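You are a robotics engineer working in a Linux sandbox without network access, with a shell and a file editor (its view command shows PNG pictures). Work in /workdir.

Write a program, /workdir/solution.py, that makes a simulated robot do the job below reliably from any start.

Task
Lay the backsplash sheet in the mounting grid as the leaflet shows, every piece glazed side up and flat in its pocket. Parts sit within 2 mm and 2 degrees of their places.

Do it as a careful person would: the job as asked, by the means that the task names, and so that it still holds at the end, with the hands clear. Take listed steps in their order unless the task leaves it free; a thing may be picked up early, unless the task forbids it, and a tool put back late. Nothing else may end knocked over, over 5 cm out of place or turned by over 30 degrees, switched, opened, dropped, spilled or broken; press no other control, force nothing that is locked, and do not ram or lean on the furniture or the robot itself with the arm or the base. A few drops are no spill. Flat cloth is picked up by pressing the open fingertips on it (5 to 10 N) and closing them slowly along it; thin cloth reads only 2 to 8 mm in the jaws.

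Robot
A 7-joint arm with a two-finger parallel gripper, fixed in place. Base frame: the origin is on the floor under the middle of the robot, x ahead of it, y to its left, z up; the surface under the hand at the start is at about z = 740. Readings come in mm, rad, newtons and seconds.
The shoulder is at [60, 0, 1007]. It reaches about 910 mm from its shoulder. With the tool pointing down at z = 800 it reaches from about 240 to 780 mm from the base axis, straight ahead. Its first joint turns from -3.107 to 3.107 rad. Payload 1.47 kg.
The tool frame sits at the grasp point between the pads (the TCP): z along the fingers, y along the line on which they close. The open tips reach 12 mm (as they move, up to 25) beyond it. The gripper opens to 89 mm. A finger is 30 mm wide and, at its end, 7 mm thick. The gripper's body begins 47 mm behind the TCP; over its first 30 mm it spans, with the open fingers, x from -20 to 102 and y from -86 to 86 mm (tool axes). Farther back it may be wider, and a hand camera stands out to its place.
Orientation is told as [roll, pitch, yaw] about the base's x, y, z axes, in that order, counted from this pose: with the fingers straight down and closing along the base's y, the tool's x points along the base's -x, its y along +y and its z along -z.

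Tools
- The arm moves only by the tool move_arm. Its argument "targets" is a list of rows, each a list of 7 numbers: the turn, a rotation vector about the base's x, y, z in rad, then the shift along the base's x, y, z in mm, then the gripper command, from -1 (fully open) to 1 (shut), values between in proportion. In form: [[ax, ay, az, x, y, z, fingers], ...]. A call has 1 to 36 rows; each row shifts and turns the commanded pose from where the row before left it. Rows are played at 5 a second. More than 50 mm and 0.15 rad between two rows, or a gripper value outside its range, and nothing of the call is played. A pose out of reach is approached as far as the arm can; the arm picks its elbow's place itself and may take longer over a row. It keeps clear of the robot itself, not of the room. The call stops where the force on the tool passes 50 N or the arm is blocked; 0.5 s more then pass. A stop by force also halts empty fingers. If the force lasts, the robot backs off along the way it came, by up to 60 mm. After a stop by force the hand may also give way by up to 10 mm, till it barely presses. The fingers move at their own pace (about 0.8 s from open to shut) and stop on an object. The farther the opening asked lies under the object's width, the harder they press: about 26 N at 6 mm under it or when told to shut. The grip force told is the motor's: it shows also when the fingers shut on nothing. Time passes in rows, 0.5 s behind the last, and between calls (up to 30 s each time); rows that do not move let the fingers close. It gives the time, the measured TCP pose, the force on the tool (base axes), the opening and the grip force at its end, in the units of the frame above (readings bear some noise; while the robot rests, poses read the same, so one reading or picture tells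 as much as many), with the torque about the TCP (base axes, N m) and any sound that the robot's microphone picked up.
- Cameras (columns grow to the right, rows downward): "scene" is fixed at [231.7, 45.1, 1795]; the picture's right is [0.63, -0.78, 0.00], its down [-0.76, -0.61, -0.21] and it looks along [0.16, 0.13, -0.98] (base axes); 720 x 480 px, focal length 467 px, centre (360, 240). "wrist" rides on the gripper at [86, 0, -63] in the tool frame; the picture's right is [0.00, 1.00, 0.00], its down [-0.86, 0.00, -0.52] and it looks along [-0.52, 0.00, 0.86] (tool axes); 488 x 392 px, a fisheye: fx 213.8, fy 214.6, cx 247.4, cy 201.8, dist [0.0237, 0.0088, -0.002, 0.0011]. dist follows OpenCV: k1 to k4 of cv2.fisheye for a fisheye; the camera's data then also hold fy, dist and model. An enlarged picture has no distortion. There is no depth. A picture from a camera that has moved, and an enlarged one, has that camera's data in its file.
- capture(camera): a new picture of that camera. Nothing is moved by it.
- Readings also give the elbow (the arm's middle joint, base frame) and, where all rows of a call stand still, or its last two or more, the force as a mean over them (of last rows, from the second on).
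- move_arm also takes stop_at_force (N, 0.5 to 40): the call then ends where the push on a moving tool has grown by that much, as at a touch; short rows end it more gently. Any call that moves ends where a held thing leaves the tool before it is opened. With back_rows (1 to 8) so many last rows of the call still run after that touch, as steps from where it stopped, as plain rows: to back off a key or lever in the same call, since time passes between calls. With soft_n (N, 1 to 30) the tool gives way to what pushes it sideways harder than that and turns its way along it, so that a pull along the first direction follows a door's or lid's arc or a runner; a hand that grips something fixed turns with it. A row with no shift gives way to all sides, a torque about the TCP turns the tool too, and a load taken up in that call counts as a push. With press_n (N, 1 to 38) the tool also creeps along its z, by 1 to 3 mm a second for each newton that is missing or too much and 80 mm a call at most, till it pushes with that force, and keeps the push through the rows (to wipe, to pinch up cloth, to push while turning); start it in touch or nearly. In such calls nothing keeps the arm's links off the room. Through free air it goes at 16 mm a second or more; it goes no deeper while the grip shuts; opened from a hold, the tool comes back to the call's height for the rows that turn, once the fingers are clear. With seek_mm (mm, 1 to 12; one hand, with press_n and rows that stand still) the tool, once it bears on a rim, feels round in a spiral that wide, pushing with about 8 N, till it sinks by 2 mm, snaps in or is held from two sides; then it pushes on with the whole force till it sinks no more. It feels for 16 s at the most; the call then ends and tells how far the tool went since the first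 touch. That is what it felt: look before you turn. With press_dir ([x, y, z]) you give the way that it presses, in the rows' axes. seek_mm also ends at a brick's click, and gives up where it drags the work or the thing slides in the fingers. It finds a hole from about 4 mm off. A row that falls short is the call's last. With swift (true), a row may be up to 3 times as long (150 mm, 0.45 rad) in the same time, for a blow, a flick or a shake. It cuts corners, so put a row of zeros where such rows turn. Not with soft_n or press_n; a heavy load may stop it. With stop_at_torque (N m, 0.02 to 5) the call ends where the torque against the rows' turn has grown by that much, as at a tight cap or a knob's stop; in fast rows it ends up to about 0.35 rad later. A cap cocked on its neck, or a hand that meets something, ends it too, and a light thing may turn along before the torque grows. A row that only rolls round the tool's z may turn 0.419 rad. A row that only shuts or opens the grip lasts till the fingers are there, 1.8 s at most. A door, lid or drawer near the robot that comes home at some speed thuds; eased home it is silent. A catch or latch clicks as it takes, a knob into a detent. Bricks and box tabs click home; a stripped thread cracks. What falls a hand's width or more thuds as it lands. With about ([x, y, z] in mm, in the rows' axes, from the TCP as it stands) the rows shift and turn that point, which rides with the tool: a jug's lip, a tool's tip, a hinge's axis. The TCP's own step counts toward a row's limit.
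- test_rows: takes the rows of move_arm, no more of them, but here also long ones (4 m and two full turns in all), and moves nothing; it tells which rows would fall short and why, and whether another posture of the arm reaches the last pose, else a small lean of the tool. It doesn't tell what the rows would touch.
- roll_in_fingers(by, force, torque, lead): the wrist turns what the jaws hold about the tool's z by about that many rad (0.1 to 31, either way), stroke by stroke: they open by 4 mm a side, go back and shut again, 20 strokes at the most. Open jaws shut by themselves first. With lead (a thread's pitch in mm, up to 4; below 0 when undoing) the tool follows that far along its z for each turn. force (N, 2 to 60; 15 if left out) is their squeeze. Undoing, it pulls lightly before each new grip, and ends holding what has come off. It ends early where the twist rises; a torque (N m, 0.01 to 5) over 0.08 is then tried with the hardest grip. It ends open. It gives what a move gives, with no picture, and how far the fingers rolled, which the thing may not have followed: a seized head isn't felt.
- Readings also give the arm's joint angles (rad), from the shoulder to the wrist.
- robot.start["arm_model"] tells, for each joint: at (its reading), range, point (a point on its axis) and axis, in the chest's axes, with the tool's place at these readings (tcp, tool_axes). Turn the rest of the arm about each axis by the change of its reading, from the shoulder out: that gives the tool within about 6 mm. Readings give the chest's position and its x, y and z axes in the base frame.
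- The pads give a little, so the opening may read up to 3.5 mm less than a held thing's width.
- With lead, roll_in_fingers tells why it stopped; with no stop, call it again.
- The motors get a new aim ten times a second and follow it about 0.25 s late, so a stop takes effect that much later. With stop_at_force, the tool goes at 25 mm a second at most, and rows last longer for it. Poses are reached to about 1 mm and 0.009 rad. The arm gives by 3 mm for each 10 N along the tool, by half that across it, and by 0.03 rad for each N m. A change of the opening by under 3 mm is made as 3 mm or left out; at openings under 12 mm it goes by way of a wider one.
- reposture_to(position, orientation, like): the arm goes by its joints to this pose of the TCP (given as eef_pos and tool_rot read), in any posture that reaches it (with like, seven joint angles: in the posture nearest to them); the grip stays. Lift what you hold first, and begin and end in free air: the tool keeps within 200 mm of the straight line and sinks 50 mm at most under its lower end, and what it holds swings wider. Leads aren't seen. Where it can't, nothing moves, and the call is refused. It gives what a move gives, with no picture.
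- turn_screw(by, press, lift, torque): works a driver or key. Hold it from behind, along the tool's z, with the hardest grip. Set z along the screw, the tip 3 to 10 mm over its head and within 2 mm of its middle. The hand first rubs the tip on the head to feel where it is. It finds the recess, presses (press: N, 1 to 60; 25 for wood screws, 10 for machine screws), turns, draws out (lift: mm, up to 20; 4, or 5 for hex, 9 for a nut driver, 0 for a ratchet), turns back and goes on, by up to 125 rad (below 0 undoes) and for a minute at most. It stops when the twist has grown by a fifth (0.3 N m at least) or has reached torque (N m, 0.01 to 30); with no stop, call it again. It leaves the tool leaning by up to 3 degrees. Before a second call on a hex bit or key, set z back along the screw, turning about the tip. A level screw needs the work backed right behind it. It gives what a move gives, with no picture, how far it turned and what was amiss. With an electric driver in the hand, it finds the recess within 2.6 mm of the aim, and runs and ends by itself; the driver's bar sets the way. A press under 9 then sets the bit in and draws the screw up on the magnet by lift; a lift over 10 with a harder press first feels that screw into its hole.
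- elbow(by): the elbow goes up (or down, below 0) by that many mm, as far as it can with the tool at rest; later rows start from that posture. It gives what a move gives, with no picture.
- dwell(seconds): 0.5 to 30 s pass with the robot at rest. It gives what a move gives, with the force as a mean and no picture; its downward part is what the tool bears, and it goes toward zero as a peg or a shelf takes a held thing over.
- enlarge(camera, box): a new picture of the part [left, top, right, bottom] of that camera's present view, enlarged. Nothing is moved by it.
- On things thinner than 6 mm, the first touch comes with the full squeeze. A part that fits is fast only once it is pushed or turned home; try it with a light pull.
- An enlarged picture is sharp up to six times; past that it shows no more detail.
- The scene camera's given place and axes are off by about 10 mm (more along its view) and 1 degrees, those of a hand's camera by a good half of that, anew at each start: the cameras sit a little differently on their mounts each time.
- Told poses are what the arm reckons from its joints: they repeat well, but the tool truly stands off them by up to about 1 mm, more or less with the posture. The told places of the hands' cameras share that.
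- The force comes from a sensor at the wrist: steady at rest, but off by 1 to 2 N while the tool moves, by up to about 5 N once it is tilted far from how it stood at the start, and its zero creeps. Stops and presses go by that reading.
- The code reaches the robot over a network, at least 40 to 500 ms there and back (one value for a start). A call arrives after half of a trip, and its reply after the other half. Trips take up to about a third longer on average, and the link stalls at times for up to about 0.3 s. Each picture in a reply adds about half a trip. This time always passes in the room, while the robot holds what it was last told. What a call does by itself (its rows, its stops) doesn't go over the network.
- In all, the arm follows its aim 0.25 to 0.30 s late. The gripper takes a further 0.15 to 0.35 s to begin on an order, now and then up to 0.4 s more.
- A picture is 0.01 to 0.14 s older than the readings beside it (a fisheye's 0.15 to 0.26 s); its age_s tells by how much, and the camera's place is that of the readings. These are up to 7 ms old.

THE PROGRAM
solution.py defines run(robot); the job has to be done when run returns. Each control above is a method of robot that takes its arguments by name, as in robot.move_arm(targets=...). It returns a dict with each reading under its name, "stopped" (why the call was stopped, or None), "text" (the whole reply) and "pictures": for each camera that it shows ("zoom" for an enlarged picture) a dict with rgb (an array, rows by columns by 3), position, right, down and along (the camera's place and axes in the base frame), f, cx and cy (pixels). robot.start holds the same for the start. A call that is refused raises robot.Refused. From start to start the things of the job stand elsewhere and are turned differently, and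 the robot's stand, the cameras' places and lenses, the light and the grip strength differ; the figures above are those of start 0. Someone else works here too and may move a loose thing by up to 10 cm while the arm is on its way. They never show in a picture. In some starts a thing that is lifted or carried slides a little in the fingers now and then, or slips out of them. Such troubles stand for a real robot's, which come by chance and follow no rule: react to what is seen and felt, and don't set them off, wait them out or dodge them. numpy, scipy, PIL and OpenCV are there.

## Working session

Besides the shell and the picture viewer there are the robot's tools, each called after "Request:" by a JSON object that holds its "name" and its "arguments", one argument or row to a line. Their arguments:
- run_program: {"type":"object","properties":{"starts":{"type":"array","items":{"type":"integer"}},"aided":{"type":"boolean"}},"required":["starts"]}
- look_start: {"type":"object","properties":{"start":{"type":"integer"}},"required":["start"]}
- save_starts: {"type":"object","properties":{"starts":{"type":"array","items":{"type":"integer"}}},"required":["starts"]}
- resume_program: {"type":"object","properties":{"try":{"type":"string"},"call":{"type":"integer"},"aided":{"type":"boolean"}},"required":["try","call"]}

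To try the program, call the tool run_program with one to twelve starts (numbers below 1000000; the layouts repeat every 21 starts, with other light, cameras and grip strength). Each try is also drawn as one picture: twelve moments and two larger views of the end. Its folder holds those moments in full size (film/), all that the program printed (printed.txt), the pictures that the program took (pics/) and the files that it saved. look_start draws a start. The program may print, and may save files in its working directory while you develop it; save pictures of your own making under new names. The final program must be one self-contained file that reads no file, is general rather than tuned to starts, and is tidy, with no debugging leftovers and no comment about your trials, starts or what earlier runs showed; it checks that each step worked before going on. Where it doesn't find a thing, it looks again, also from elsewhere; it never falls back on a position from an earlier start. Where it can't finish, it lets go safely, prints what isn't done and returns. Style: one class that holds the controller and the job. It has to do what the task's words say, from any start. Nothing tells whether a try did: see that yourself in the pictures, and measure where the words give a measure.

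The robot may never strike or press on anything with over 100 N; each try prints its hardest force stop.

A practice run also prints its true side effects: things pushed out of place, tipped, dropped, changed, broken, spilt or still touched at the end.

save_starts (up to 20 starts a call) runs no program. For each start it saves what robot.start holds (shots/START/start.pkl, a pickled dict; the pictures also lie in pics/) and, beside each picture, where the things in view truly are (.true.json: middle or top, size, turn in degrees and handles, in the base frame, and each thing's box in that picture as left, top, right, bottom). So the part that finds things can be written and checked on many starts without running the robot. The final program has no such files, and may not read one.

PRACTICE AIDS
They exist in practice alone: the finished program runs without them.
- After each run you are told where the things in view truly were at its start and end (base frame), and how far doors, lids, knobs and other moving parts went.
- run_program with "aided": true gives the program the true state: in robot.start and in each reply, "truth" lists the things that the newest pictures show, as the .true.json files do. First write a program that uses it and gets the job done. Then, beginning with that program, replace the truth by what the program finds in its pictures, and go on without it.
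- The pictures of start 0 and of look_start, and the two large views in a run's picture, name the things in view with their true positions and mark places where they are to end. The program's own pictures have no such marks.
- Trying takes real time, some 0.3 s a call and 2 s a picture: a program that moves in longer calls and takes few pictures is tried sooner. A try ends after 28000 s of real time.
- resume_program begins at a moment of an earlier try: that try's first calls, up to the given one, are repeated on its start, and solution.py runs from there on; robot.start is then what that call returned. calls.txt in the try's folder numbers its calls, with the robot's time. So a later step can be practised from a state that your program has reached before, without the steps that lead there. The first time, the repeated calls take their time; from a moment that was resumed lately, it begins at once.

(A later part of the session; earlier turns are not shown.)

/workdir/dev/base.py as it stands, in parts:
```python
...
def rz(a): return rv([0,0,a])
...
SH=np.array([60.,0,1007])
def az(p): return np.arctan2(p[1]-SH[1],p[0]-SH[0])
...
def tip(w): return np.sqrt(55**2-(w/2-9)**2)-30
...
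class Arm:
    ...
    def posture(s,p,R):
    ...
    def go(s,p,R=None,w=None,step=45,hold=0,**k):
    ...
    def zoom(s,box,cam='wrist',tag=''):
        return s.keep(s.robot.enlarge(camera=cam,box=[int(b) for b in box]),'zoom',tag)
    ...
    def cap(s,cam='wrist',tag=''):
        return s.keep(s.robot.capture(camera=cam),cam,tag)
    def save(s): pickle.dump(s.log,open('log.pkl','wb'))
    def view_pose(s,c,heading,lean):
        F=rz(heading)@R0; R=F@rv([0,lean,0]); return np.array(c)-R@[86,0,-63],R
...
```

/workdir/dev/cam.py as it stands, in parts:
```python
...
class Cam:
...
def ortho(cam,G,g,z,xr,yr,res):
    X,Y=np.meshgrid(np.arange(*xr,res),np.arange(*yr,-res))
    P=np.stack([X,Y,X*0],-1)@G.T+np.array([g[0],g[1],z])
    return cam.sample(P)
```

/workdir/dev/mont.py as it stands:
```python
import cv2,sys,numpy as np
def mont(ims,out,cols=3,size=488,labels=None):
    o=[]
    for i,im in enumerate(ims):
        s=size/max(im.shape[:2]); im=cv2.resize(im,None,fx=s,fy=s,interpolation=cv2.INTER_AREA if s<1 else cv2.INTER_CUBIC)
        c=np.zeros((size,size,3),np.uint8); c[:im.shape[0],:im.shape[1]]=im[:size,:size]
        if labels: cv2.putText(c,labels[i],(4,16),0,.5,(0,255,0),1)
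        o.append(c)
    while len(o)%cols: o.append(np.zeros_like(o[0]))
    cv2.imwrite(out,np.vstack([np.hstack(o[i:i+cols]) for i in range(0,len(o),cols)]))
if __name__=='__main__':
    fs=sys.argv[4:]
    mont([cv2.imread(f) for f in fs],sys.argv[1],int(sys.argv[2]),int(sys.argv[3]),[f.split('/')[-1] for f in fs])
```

```bash
cd /workdir; head -34 runs/009_start7/printed.txt | cut -c1-125; python3 - <<'E'
import pickle,cv2,sys
sys.path.insert(0,'dev')
from mont import mont
L=pickle.load(open('runs/009_start7/log.pkl','rb'))
idx=[0,1,3,4,5,7,10,11,12,14,17,18]
mont([L[i]['pic']['rgb'][...,::-1] for i in idx],'tmp/a.png',4,440,[str(i)+L[i]['tag'] for i in idx])
E
```

```text
posture [ 0.62  0.31  0.    1.55  0.    1.28 -0.24] [0.616, 0.314, 0.002, 1.545, 0.002, 1.286, -0.239] [0.2 0.4 0.1] 3.5
go [521. 328. 860.] err [0.3 0.3 1.4] [1. 2. 3.] F [0.2, 0.3, 0.3] open 60.0 0.2  t 5.2 q [ 0.6  0.  -0.  -0.2]
go [464.6 263.1 837. ] err [-0.2 -0.2  0.1] [1. 2. 1.] F [0.2, 0.0, -0.3] open 60.0 0.1  t 6.9 q [ 0.6  0.   0.  -0.3]
go [521. 328. 800.] err [ 0.2 -0.2 -0.1] [-0.  3.  3.] F [-0.1, -0.3, -0.2] open 60.0 0.0  t 9.2 q [ 0.6  0.  -0.  -0.2]
go [521.  328.  777.8] err [-0.2 -0.1  1. ] [-0.  3.  3.] F [0.2, -0.1, -0.2] open 60.0 0.0  t 10.8 q [ 0.6  0.  -0.  -0.2]
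go [521.  328.  768.8] err [-0.3 -0.1  4.3] [-0.  3.  1.] F [-0.1, -0.1, 0.3] open 60.0 0.1 stopped in row 7: the force on th
board z 752.2669398914447
go [521.  328.  781.7] err [-0.4 -0.2 -0.4] [-0.  3.  3.] F [0.2, -0.1, -0.3] open 60.0 0.1  t 14.6 q [ 0.6  0.  -0.  -0.2]
go [521.  328.  781.7] err [-0.4 -0.1 -0.3] [-0.  3.  3.] F [-0.1, -0.1, -0.1] open 48.0 27.5  t 16.9 q [ 0.6  0.  -0.  -0.2]
go [521.  328.  806.7] err [ 0.  -0.4  0.2] [-0.  3.  3.] F [0.0, 0.1, -0.6] open 48.0 26.9  t 18.8 q [ 0.6  0.  -0.  -0.2]
go [461.  388.  806.7] err [-0.7 -0.4 -0.3] [-0.  3.  3.] F [-0.2, 0.2, -0.3] open 48.0 27.3  t 22.6 q [ 0.7  0.1 -0.  -0.1]
go [521.  328.  806.7] err [ 0.1 -0.8  0.1] [-0.  3.  1.] F [0.3, 0.1, -0.6] open 48.0 27.6  t 24.3 q [ 0.6  0.  -0.  -0.2]
go [521.  328.  786.7] err [-0.1 -0.3 -0.1] [-0.  3.  3.] F [-0.2, 0.3, 0.1] open 48.0 27.1  t 26.3 q [ 0.6  0.  -0.  -0.2]
go [521.  328.  776.7] err [ 0.2 -0.4  5. ] [-0.  3.  3.] F [0.0, -0.1, 0.1] open 48.0 27.7 stopped in row 8: the force on th
go [521.  328.  781.7] err [ 0.2 -0.4  0. ] [-0.  3.  3.] F [-0.1, -0.1, 0.1] open 55.9 0.1  t 30.9 q [ 0.6  0.  -0.  -0.2]
go [521.  328.  851.7] err [-0.9 -0.5 -1.6] [-0.  3.  3.] F [0.2, 0.1, -0.6] open 55.9 0.0  t 32.2 q [ 0.6  0.  -0.  -0.2]
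go [506. 187. 860.] err [-1.1  0.7  0.2] [ 2. -1.  2.] F [-0.1, 0.1, -0.2] open 60.0 0.2  t 34.0 q [ 0.4 -0.   0.  -0.5]
go [449.6 122.1 837. ] err [-0.6  0.1  0. ] [0. 0. 0.] F [0.3, 0.2, -0.1] open 60.0 0.1  t 35.5 q [ 0.4 -0.   0.  -0.6]
go [506. 187. 800.] err [-0.2  0.1 -0.4] [-2.  1.  1.] F [0.0, 0.0, 0.1] open 60.0 0.1  t 37.9 q [ 0.4 -0.   0.  -0.5]
go [506.  187.  777.8] err [ 0.2  0.1 -0. ] [-2.  1.  0.] F [0.1, -0.1, -0.1] open 60.0 0.1  t 39.6 q [ 0.4 -0.   0.  -0.5]
go [506.  187.  768.8] err [ 0.1 -0.3  4.2] [0. 0. 0.] F [0.0, 0.2, 0.6] open 60.0 0.3 stopped in row 7: the force on the too
board z 752.1669398914447
go [506.  187.  781.6] err [-0.1 -0.3  0.3] [0. 0. 0.] F [0.0, 0.1, 0.1] open 60.0 0.1  t 43.2 q [ 0.4 -0.   0.  -0.5]
go [506.  187.  781.6] err [ 0.  -0.2  0.3] [0. 0. 0.] F [0.1, 0.0, 0.1] open 48.0 27.6  t 45.8 q [ 0.4 -0.   0.  -0.5]
go [506.  187.  806.6] err [ 0.  -0.3  0.1] [0. 0. 0.] F [0.1, 0.0, -1.0] open 48.0 27.6  t 47.7 q [ 0.4  0.  -0.  -0.5]
go [446.  247.  806.6] err [-0.6 -0.9 -0.3] [-1. -2.  0.] F [0.1, -0.2, -1.0] open 48.0 27.4  t 51.4 q [ 0.5  0.1 -0.  -0.3]
go [506.  187.  806.6] err [ 0.2 -0.9  0. ] [-2.  1.  0.] F [0.1, 0.0, -0.8] open 48.0 27.0  t 53.1 q [ 0.4  0.  -0.  -0.5]
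go [506.  187.  786.6] err [ 0.  -0.5 -0.1] [0. 0. 0.] F [0.0, -0.1, -1.0] open 48.0 26.9  t 55.2 q [ 0.4  0.  -0.  -0.5]
go [506.  187.  776.6] err [-0.1 -0.5  5.1] [0. 0. 1.] F [-0.6, 0.5, 0.2] open 48.0 27.2 stopped in row 7: the force on the t
go [506.  187.  781.7] err [ 0.  -0.6  0. ] [0. 0. 0.] F [-0.4, 0.2, 0.1] open 56.4 0.0  t 59.6 q [ 0.4  0.  -0.  -0.5]
go [506.  187.  851.7] err [-0.2 -0.4  0.6] [-1. -2.  0.] F [-0.3, 0.2, 0.2] open 56.4 0.0  t 61.0 q [ 0.4  0.  -0.  -0.5]
go [586. 184. 860.] err [-0.3 -0.6 -0.3] [0. 0. 0.] F [0.1, 0.1, 0.0] open 28.3 0.1  t 62.9 q [ 0.3  0.   0.  -0.5]
go [529.6 119.1 837. ] err [-0.7 -0.1 -0.4] [0. 0. 0.] F [0.1, 0.1, -0.1] open 28.3 0.1  t 64.5 q [ 0.3 -0.   0.  -0.6]
go [586. 184. 800.] err [-0.5 -0.9 -0.8] [-2.  1.  1.] F [-0.2, 0.2, 0.0] open 28.3 0.1  t 66.8 q [ 0.3  0.  -0.  -0.5]
```

View /workdir/tmp/a.png

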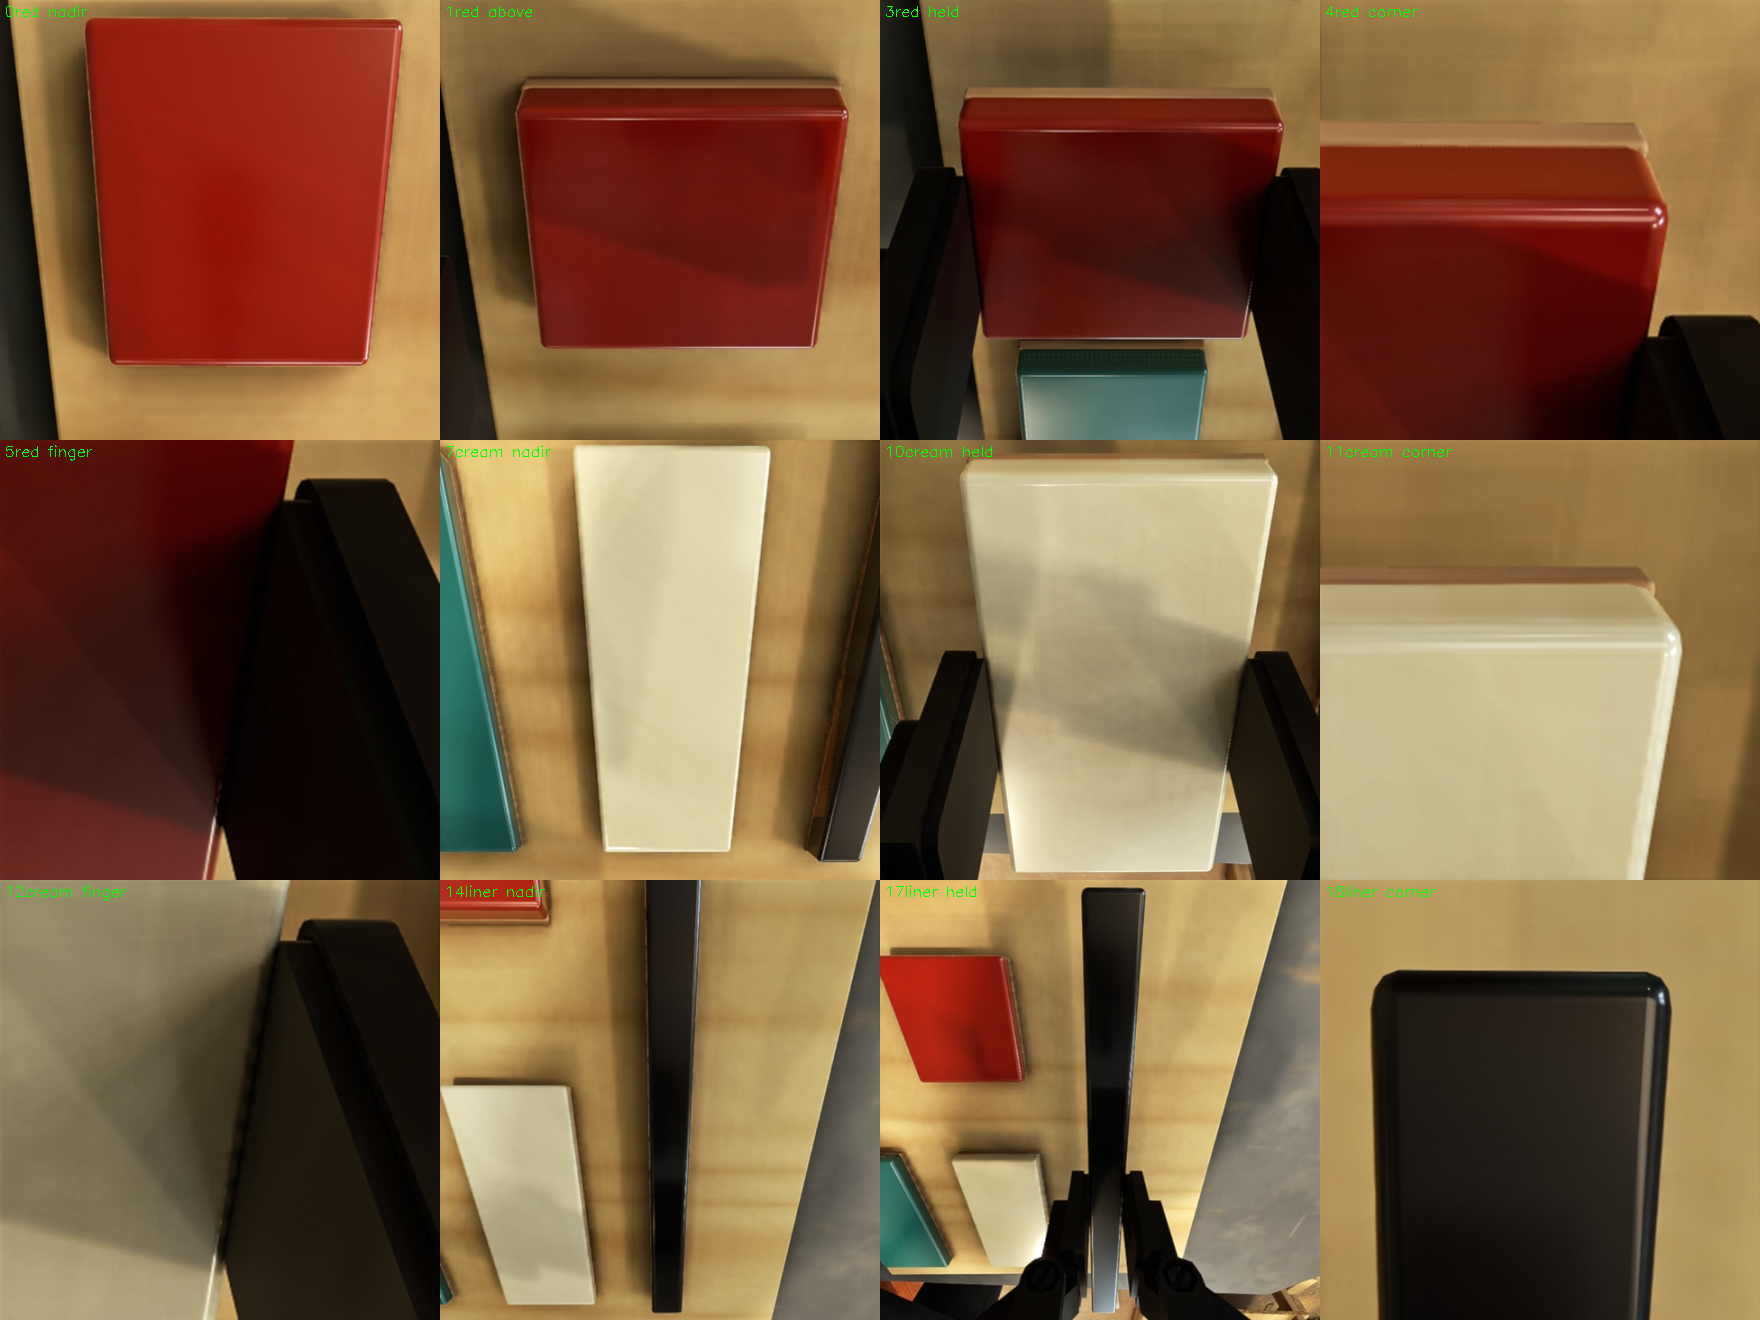

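```bash
cd /workdir; cat dev/base.py > solution.py; cat >> solution.py <<'E'
def print(*a,**k): pass
def run(robot):
    a=Arm(robot)
    a0=az(a.p); out=np.array([np.cos(a0),np.sin(a0),0])
    p,R=a.view_pose(SH*[1,1,0]+540*out+[0,0,1180],a0-np.pi,.2)
    a.posture(p,R)
    a.cap(tag='over')
    t=[t for t in a.log[-1]['truth']+robot.start['truth'] if 'grid' in t['name']][0]; g=np.array(t['centre']); g[2]=0; gy=np.radians(t['yaw'])
    G=rz(gy)
    for x in (300,0,-300):
        c=g+G@[x,10,1110]
        p,R=a.view_pose(c,gy-np.pi/2,.2)
        a.go(p,R,hold=1)
        a.cap(tag='wide')
        a.zoom([120,0,375,235],tag='survey')
    for h,lean in ((0,.1),(-np.pi/2,.1),(-np.pi,.1)):
        p,R=a.view_pose(g+[0,0,1000],gy+h,lean)
        a.go(p,R,hold=1)
        a.zoom([135,0,360,225],tag='calib')
    a.save()
E
```

```text
(no output)
```

Request:
{"name": "run_program", "arguments": {
  "starts": [3,4,5,8,9,12,16,17,19],
  "aided": true
}}

```text
start 3: the program ran to its end; ended at 22 s after 17 calls; force stops 0; side effects: none; picture: runs/010_start3/film.png
truly, at the start (base frame, mm): tile mounting grid middle [491.0, 18.0, 748.0], turned -85.0 degrees; herringbone tile middle [439.0, 209.0, 757.0], turned -1.0 degrees; herringbone tile middle [412.0, 288.0, 757.0], turned 158.0 degrees; herringbone tile middle [390.0, 419.0, 756.0], turned -71.0 degrees; herringbone tile middle [571.0, 207.0, 757.0], turned -1.0 degrees; herringbone tile middle [442.0, -173.0, 757.0], turned 0.0 degrees; herringbone tile middle [597.0, -157.0, 757.0], turned 173.0 degrees; accent tile middle [574.0, 287.0, 757.0], turned -1.0 degrees; accent tile middle [630.0, -265.0, 753.0], turned -93.0 degrees; accent tile middle [560.0, -253.0, 757.0], turned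 0.0 degrees; accent tile middle [535.0, 356.0, 757.0], turned -79.0 degrees; pencil liner middle [492.0, -316.0, 760.0], turned 0.0 degrees; brass edge trim middle [509.0, -394.0, 753.0], turned -8.0 degrees; backsplash leaflet middle [771.0, 47.0, 873.0], turned -91.0 degrees; tile board middle [506.0, 288.0, 746.0], turned -91.0 degrees; trim board middle [492.0, -258.0, 746.0], turned -90.0 degrees
truly, at the end (base frame, mm): tile mounting grid middle [491.0, 18.0, 748.0], turned -85.0 degrees; herringbone tile middle [439.0, 209.0, 757.0], turned -1.0 degrees; herringbone tile middle [412.0, 288.0, 757.0], turned 158.0 degrees; herringbone tile middle [390.0, 419.0, 756.0], turned -71.0 degrees; herringbone tile middle [571.0, 207.0, 757.0], turned -1.0 degrees; herringbone tile middle [442.0, -173.0, 757.0], turned 0.0 degrees; herringbone tile middle [597.0, -157.0, 757.0], turned 173.0 degrees; accent tile middle [574.0, 287.0, 757.0], turned -1.0 degrees; accent tile middle [630.0, -265.0, 753.0], turned -93.0 degrees; accent tile middle [560.0, -253.0, 757.0], turned 0.0 degrees; accent tile middle [535.0, 356.0, 757.0], turned -79.0 degrees; pencil liner middle [492.0, -316.0, 760.0], turned 0.0 degrees; brass edge trim middle [509.0, -394.0, 753.0], turned -8.0 degrees; tile board middle [506.0, 288.0, 746.0], turned -91.0 degrees; backsplash leaflet middle [771.0, 47.0, 873.0], turned -91.0 degrees; trim board middle [492.0, -258.0, 746.0], turned -90.0 degrees

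start 4: the program ran to its end; ended at 27 s after 17 calls; force stops 0; side effects: none; picture: runs/010_start4/film.png
truly, at the start (base frame, mm): tile mounting grid middle [446.0, 407.0, 748.0], turned -42.0 degrees; herringbone tile middle [249.0, 497.0, 757.0], turned 43.0 degrees; herringbone tile middle [217.0, 587.0, 757.0], turned -147.0 degrees; herringbone tile middle [130.0, 523.0, 754.0], turned -34.0 degrees; herringbone tile middle [164.0, 659.0, 757.0], turned 63.0 degrees; herringbone tile middle [537.0, 198.0, 757.0], turned 49.0 degrees; herringbone tile middle [597.0, 146.0, 757.0], turned 49.0 degrees; accent tile middle [338.0, 677.0, 757.0], turned 104.0 degrees; accent tile middle [649.0, 351.0, 753.0], turned -31.0 degrees; accent tile middle [691.0, 280.0, 757.0], turned 123.0 degrees; accent tile middle [289.0, 745.0, 755.0], turned -82.0 degrees; pencil liner middle [678.0, 143.0, 760.0], turned 49.0 degrees; brass edge trim middle [713.0, 113.0, 758.0], turned 49.0 degrees; trim board middle [634.0, 181.0, 746.0], turned -41.0 degrees
truly, at the end (base frame, mm): tile mounting grid middle [446.0, 407.0, 748.0], turned -42.0 degrees; herringbone tile middle [249.0, 497.0, 757.0], turned 43.0 degrees; herringbone tile middle [217.0, 587.0, 757.0], turned -147.0 degrees; herringbone tile middle [130.0, 523.0, 754.0], turned -34.0 degrees; herringbone tile middle [164.0, 659.0, 757.0], turned 63.0 degrees; herringbone tile middle [537.0, 198.0, 757.0], turned 49.0 degrees; herringbone tile middle [597.0, 146.0, 757.0], turned 49.0 degrees; accent tile middle [338.0, 677.0, 757.0], turned 104.0 degrees; accent tile middle [649.0, 351.0, 753.0], turned -31.0 degrees; accent tile middle [691.0, 280.0, 757.0], turned 123.0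 degrees; accent tile middle [289.0, 745.0, 755.0], turned -82.0 degrees; pencil liner middle [678.0, 143.0, 760.0], turned 49.0 degrees; brass edge trim middle [713.0, 113.0, 758.0], turned 49.0 degrees; tile board middle [242.0, 601.0, 746.0], turned -47.0 degrees; backsplash leaflet middle [741.0, 561.0, 873.0], turned -58.0 degrees; trim board middle [634.0, 181.0, 746.0], turned -41.0 degrees

start 5: the program ran to its end; ended at 23 s after 17 calls; force stops 0; side effects: none; picture: runs/010_start5/film.png
truly, at the start (base frame, mm): tile mounting grid middle [385.0, 318.0, 748.0], turned -49.0 degrees; herringbone tile middle [208.0, 397.0, 757.0], turned 57.0 degrees; herringbone tile middle [137.0, 465.0, 757.0], turned 45.0 degrees; herringbone tile middle [18.0, 534.0, 755.0], turned -76.0 degrees; herringbone tile middle [287.0, 502.0, 757.0], turned 45.0 degrees; herringbone tile middle [484.0, 135.0, 757.0], turned 46.0 degrees; herringbone tile middle [541.0, 79.0, 757.0], turned 46.0 degrees; accent tile middle [211.0, 680.0, 754.0], turned -72.0 degrees; accent tile middle [598.0, 275.0, 755.0], turned -18.0 degrees; accent tile middle [667.0, 210.0, 755.0], turned 28.0 degrees; accent tile middle [247.0, 612.0, 757.0], turned 35.0 degrees; pencil liner middle [621.0, 71.0, 760.0], turned 46.0 degrees; brass edge trim middle [654.0, 39.0, 758.0], turned 46.0 degrees; tile board middle [184.0, 512.0, 746.0], turned -45.0 degrees
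truly, at the end (base frame, mm): tile mounting grid middle [385.0, 318.0, 748.0], turned -49.0 degrees; herringbone tile middle [208.0, 397.0, 757.0], turned 57.0 degrees; herringbone tile middle [137.0, 465.0, 757.0], turned 45.0 degrees; herringbone tile middle [18.0, 534.0, 755.0], turned -76.0 degrees; herringbone tile middle [287.0, 502.0, 757.0], turned 45.0 degrees; herringbone tile middle [484.0, 135.0, 757.0], turned 46.0 degrees; herringbone tile middle [541.0, 79.0, 757.0], turned 46.0 degrees; accent tile middle [211.0, 680.0, 754.0], turned -72.0 degrees; accent tile middle [598.0, 275.0, 755.0], turned -18.0 degrees; accent tile middle [667.0, 210.0, 755.0], turned 28.0 degrees; accent tile middle [247.0, 612.0, 757.0], turned 35.0 degrees; pencil liner middle [621.0, 71.0, 760.0], turned 46.0 degrees; brass edge trim middle [654.0, 39.0, 758.0], turned 46.0 degrees; tile board middle [184.0, 512.0, 746.0], turned -45.0 degrees; backsplash leaflet middle [603.0, 585.0, 873.0], turned -41.0 degrees; trim board middle [579.0, 111.0, 746.0], turned -44.0 degrees

start 8: the program ran to its end; ended at 25 s after 17 calls; force stops 0; side effects: none; picture: runs/010_start8/film.png
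truly, at the start (base frame, mm): tile mounting grid middle [454.0, 330.0, 748.0], turned -45.0 degrees; herringbone tile middle [261.0, 359.0, 757.0], turned -136.0 degrees; herringbone tile middle [208.0, 465.0, 757.0], turned 45.0 degrees; herringbone tile middle [271.0, 691.0, 754.0], turned -21.0 degrees; herringbone tile middle [396.0, 559.0, 755.0], turned -1.0 degrees; herringbone tile middle [541.0, 155.0, 757.0], turned 45.0 degrees; herringbone tile middle [597.0, 99.0, 757.0], turned 45.0 degrees; accent tile middle [182.0, 531.0, 757.0], turned 35.0 degrees; accent tile middle [651.0, 296.0, 757.0], turned -64.0 degrees; accent tile middle [681.0, 182.0, 757.0], turned 45.0 degrees; accent tile middle [212.0, 611.0, 757.0], turned 40.0 degrees; pencil liner middle [677.0, 89.0, 760.0], turned 45.0 degrees; brass edge trim middle [710.0, 57.0, 758.0], turned 45.0 degrees; tile board middle [254.0, 512.0, 746.0], turned -45.0 degrees
truly, at the end (base frame, mm): tile mounting grid middle [454.0, 330.0, 748.0], turned -45.0 degrees; herringbone tile middle [261.0, 359.0, 757.0], turned -136.0 degrees; herringbone tile middle [208.0, 465.0, 757.0], turned 45.0 degrees; herringbone tile middle [271.0, 691.0, 754.0], turned -21.0 degrees; herringbone tile middle [396.0, 559.0, 755.0], turned -1.0 degrees; herringbone tile middle [541.0, 155.0, 757.0], turned 45.0 degrees; herringbone tile middle [597.0, 99.0, 757.0], turned 45.0 degrees; accent tile middle [182.0, 531.0, 757.0], turned 35.0 degrees; accent tile middle [651.0, 296.0, 757.0], turned -64.0 degrees; accent tile middle [681.0, 182.0, 757.0], turned 45.0 degrees; accent tile middle [212.0, 611.0, 757.0], turned 40.0 degrees; pencil liner middle [677.0, 89.0, 760.0], turned 45.0 degrees; brass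 edge trim middle [710.0, 57.0, 758.0], turned 45.0 degrees; tile board middle [254.0, 512.0, 746.0], turned -45.0 degrees; backsplash leaflet middle [633.0, 599.0, 873.0], turned -41.0 degrees; trim board middle [636.0, 130.0, 746.0], turned -45.0 degrees

start 9: the program ran to its end; ended at 23 s after 17 calls; force stops 0; side effects: none; picture: runs/010_start9/film.png
truly, at the start (base frame, mm): tile mounting grid middle [348.0, 435.0, 748.0], turned -45.0 degrees; herringbone tile middle [-1.0, 655.0, 757.0], turned -161.0 degrees; herringbone tile middle [66.0, 581.0, 757.0], turned 43.0 degrees; herringbone tile middle [147.0, 809.0, 752.0], turned -14.0 degrees; herringbone tile middle [223.0, 708.0, 754.0], turned -66.0 degrees; herringbone tile middle [411.0, 245.0, 757.0], turned 46.0 degrees; herringbone tile middle [468.0, 190.0, 757.0], turned 46.0 degrees; accent tile middle [137.0, 652.0, 757.0], turned -70.0 degrees; accent tile middle [493.0, 330.0, 757.0], turned 46.0 degrees; accent tile middle [567.0, 293.0, 757.0], turned 177.0 degrees; accent tile middle [199.0, 599.0, 757.0], turned 57.0 degrees; pencil liner middle [548.0, 182.0, 760.0], turned 46.0 degrees; brass edge trim middle [581.0, 150.0, 758.0], turned 46.0 degrees; trim board middle [507.0, 222.0, 746.0], turned -44.0 degrees
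truly, at the end (base frame, mm): tile mounting grid middle [348.0, 435.0, 748.0], turned -45.0 degrees; herringbone tile middle [-1.0, 655.0, 757.0], turned -161.0 degrees; herringbone tile middle [66.0, 581.0, 757.0], turned 43.0 degrees; herringbone tile middle [147.0, 809.0, 752.0], turned -14.0 degrees; herringbone tile middle [223.0, 708.0, 754.0], turned -66.0 degrees; herringbone tile middle [411.0, 245.0, 757.0], turned 46.0 degrees; accent tile middle [137.0, 652.0, 757.0], turned -70.0 degrees; accent tile middle [493.0, 330.0, 757.0], turned 46.0 degrees; accent tile middle [567.0, 293.0, 757.0], turned 177.0 degrees; accent tile middle [199.0, 599.0, 757.0], turned 57.0 degrees; pencil liner middle [548.0, 182.0, 760.0], turned 46.0 degrees; brass edge trim middle [581.0, 150.0, 758.0], turned 46.0 degrees; backsplash leaflet middle [523.0, 634.0, 873.0], turned -46.0 degrees; tile board middle [115.0, 626.0, 746.0], turned -47.0 degrees; trim board middle [507.0, 222.0, 746.0], turned -44.0 degrees

start 12: the program ran to its end; ended at 28 s after 17 calls; force stops 0; side effects: none; picture: runs/010_start12/film.png
truly, at the start (base frame, mm): tile mounting grid middle [404.0, 434.0, 748.0], turned -43.0 degrees; herringbone tile middle [229.0, 515.0, 757.0], turned 45.0 degrees; herringbone tile middle [172.0, 571.0, 757.0], turned 45.0 degrees; herringbone tile middle [123.0, 666.0, 757.0], turned -6.0 degrees; herringbone tile middle [322.0, 608.0, 757.0], turned 45.0 degrees; herringbone tile middle [501.0, 271.0, 757.0], turned 46.0 degrees; herringbone tile middle [559.0, 215.0, 757.0], turned 46.0 degrees; accent tile middle [292.0, 675.0, 757.0], turned -67.0 degrees; accent tile middle [606.0, 376.0, 757.0], turned 86.0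 degrees; accent tile middle [675.0, 334.0, 757.0], turned -162.0 degrees; accent tile middle [191.0, 783.0, 753.0], turned -17.0 degrees; pencil liner middle [639.0, 207.0, 760.0], turned 46.0 degrees; brass edge trim middle [754.0, 215.0, 755.0], turned 25.0 degrees; tile board middle [219.0, 618.0, 746.0], turned -45.0 degrees; backsplash leaflet middle [570.0, 722.0, 873.0], turned -34.0 degrees; trim board middle [597.0, 248.0, 746.0], turned -44.0 degrees
truly, at the end (base frame, mm): tile mounting grid middle [404.0, 434.0, 748.0], turned -43.0 degrees; herringbone tile middle [229.0, 515.0, 757.0], turned 45.0 degrees; herringbone tile middle [172.0, 571.0, 757.0], turned 45.0 degrees; herringbone tile middle [123.0, 666.0, 757.0], turned -6.0 degrees; herringbone tile middle [322.0, 608.0, 757.0], turned 45.0 degrees; herringbone tile middle [501.0, 271.0, 757.0], turned 46.0 degrees; herringbone tile middle [559.0, 215.0, 757.0], turned 46.0 degrees; accent tile middle [292.0, 675.0, 757.0], turned -67.0 degrees; accent tile middle [606.0, 376.0, 757.0], turned 86.0 degrees; accent tile middle [675.0, 334.0, 757.0], turned -162.0 degrees; accent tile middle [191.0, 783.0, 753.0], turned -17.0 degrees; pencil liner middle [639.0, 207.0, 760.0], turned 46.0 degrees; brass edge trim middle [754.0, 215.0, 755.0], turned 25.0 degrees; tile board middle [219.0, 618.0, 746.0], turned -45.0 degrees; backsplash leaflet middle [570.0, 722.0, 873.0], turned -34.0 degrees; trim board middle [597.0, 248.0, 746.0], turned -44.0 degrees

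start 16: the program ran to its end; ended at 26 s after 17 calls; force stops 0; side effects: none; picture: runs/010_start16/film.png
truly, at the start (base frame, mm): tile mounting grid middle [488.0, 449.0, 748.0], turned -45.0 degrees; herringbone tile middle [276.0, 514.0, 757.0], turned 42.0 degrees; herringbone tile middle [245.0, 597.0, 757.0], turned -131.0 degrees; herringbone tile middle [106.0, 606.0, 755.0], turned -45.0 degrees; herringbone tile middle [414.0, 621.0, 757.0], turned 26.0 degrees; herringbone tile middle [556.0, 276.0, 757.0], turned 49.0 degrees; herringbone tile middle [633.0, 205.0, 757.0], turned 45.0 degrees; accent tile middle [175.0, 661.0, 757.0], turned 64.0 degrees; accent tile middle [660.0, 345.0, 757.0], turned 45.0 degrees; accent tile middle [716.0, 288.0, 757.0], turned 45.0 degrees; accent tile middle [269.0, 765.0, 757.0], turned 121.0 degrees; pencil liner middle [713.0, 195.0, 760.0], turned 45.0 degrees; brass edge trim middle [745.0, 163.0, 758.0], turned 45.0 degrees; tile board middle [272.0, 618.0, 746.0], turned -48.0 degrees
truly, at the end (base frame, mm): tile mounting grid middle [488.0, 449.0, 748.0], turned -45.0 degrees; herringbone tile middle [276.0, 514.0, 757.0], turned 42.0 degrees; herringbone tile middle [245.0, 597.0, 757.0], turned -131.0 degrees; herringbone tile middle [106.0, 606.0, 755.0], turned -45.0 degrees; herringbone tile middle [414.0, 621.0, 757.0], turned 26.0 degrees; herringbone tile middle [556.0, 276.0, 757.0], turned 49.0 degrees; herringbone tile middle [633.0, 205.0, 757.0], turned 45.0 degrees; accent tile middle [175.0, 661.0, 757.0], turned 64.0 degrees; accent tile middle [660.0, 345.0, 757.0], turned 45.0 degrees; accent tile middle [716.0, 288.0, 757.0], turned 45.0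 degrees; accent tile middle [269.0, 765.0, 757.0], turned 121.0 degrees; pencil liner middle [713.0, 195.0, 760.0], turned 45.0 degrees; brass edge trim middle [745.0, 163.0, 758.0], turned 45.0 degrees; tile board middle [272.0, 618.0, 746.0], turned -48.0 degrees; backsplash leaflet middle [616.0, 728.0, 873.0], turned -45.0 degrees; trim board middle [672.0, 236.0, 746.0], turned -45.0 degrees

start 17: the program ran to its end; ended at 23 s after 17 calls; force stops 0; side effects: none; picture: runs/010_start17/film.png
truly, at the start (base frame, mm): tile mounting grid middle [383.0, 400.0, 748.0], turned -45.0 degrees; herringbone tile middle [158.0, 425.0, 757.0], turned 42.0 degrees; herringbone tile middle [131.0, 529.0, 757.0], turned -61.0 degrees; herringbone tile middle [11.0, 591.0, 757.0], turned 86.0 degrees; herringbone tile middle [263.0, 575.0, 757.0], turned 44.0 degrees; herringbone tile middle [463.0, 223.0, 757.0], turned 48.0 degrees; herringbone tile middle [523.0, 170.0, 757.0], turned 48.0 degrees; accent tile middle [133.0, 684.0, 757.0], turned -130.0 degrees; accent tile middle [559.0, 268.0, 757.0], turned -73.0 degrees; accent tile middle [626.0, 330.0, 753.0], turned -143.0 degrees; accent tile middle [200.0, 727.0, 757.0], turned 9.0 degrees; pencil liner middle [603.0, 166.0, 760.0], turned 48.0 degrees; brass edge trim middle [638.0, 136.0, 758.0], turned 48.0 degrees; tile board middle [160.0, 586.0, 746.0], turned -46.0 degrees
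truly, at the end (base frame, mm): tile mounting grid middle [383.0, 400.0, 748.0], turned -45.0 degrees; herringbone tile middle [158.0, 425.0, 757.0], turned 42.0 degrees; herringbone tile middle [131.0, 529.0, 757.0], turned -61.0 degrees; herringbone tile middle [11.0, 591.0, 757.0], turned 86.0 degrees; herringbone tile middle [263.0, 575.0, 757.0], turned 44.0 degrees; herringbone tile middle [463.0, 223.0, 757.0], turned 48.0 degrees; herringbone tile middle [523.0, 170.0, 757.0], turned 48.0 degrees; accent tile middle [133.0, 684.0, 757.0], turned -130.0 degrees; accent tile middle [559.0, 268.0, 757.0], turned -73.0 degrees; accent tile middle [626.0, 330.0, 753.0], turned -143.0 degrees; accent tile middle [200.0, 727.0, 757.0], turned 9.0 degrees; pencil liner middle [603.0, 166.0, 760.0], turned 48.0 degrees; brass edge trim middle [638.0, 136.0, 758.0], turned 48.0 degrees; tile board middle [160.0, 586.0, 746.0], turned -46.0 degrees; backsplash leaflet middle [569.0, 667.0, 873.0], turned -54.0 degrees; trim board middle [560.0, 204.0, 746.0], turned -42.0 degrees

start 19: the program ran to its end; ended at 25 s after 17 calls; force stops 0; side effects: none; picture: runs/010_start19/film.png
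truly, at the start (base frame, mm): tile mounting grid middle [350.0, 339.0, 748.0], turned -46.0 degrees; herringbone tile middle [151.0, 444.0, 757.0], turned 42.0 degrees; herringbone tile middle [3.0, 503.0, 754.0], turned -56.0 degrees; herringbone tile middle [45.0, 613.0, 757.0], turned 54.0 degrees; herringbone tile middle [249.0, 532.0, 757.0], turned 42.0 degrees; herringbone tile middle [436.0, 174.0, 757.0], turned 42.0 degrees; herringbone tile middle [489.0, 114.0, 757.0], turned 42.0 degrees; accent tile middle [197.0, 593.0, 757.0], turned 42.0 degrees; accent tile middle [550.0, 265.0, 757.0], turned -170.0 degrees; accent tile middle [577.0, 193.0, 757.0], turned 42.0 degrees; accent tile middle [154.0, 725.0, 756.0], turned -169.0 degrees; pencil liner middle [569.0, 101.0, 760.0], turned 42.0 degrees; brass edge trim middle [599.0, 67.0, 758.0], turned 42.0 degrees; trim board middle [530.0, 144.0, 746.0], turned -48.0 degrees
truly, at the end (base frame, mm): tile mounting grid middle [350.0, 339.0, 748.0], turned -46.0 degrees; herringbone tile middle [151.0, 444.0, 757.0], turned 42.0 degrees; herringbone tile middle [3.0, 503.0, 754.0], turned -56.0 degrees; herringbone tile middle [45.0, 613.0, 757.0], turned 54.0 degrees; herringbone tile middle [249.0, 532.0, 757.0], turned 42.0 degrees; herringbone tile middle [436.0, 174.0, 757.0], turned 42.0 degrees; herringbone tile middle [489.0, 114.0, 757.0], turned 42.0 degrees; accent tile middle [197.0, 593.0, 757.0], turned 42.0 degrees; accent tile middle [550.0, 265.0, 757.0], turned -170.0 degrees; accent tile middle [577.0, 193.0, 757.0], turned 42.0 degrees; accent tile middle [154.0, 725.0, 756.0], turned -169.0 degrees; pencil liner middle [569.0, 101.0, 760.0], turned 42.0 degrees; brass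 edge trim middle [599.0, 67.0, 758.0], turned 42.0 degrees; tile board middle [146.0, 548.0, 746.0], turned -48.0 degrees; backsplash leaflet middle [586.0, 544.0, 873.0], turned -37.0 degrees; trim board middle [530.0, 144.0, 746.0], turned -48.0 degrees
```

```bash
cd /workdir
python3 - <<'E'
import pickle,cv2,sys
sys.path.insert(0,'dev')
from mont import mont
from cam import *
ims=[];lab=[]
for s in (3,4,5,8,9,12,16,17,19):
    L=pickle.load(open(f'runs/010_start{s}/log.pkl','rb'))
    t=[t for t in L[3]['truth'] if 'grid' in t['name']][0]
    G=rz(np.radians(t['yaw'])); g=t['centre']
    row=[]
    for i,xr in ((6,(-560,-130)),(4,(-130,130)),(2,(130,560))):
        row.append(ortho(Cam(L[i]['pic']),G,g,760,xr,(290,-200),1.3)[...,::-1])
    ims.append(np.hstack(row))
ims.append(ims[0]*0)
cv2.imwrite('tmp/a.png',np.vstack([np.hstack(ims[i:i+2]) for i in range(0,10,2)]))
E
```

```text
(no output)
```

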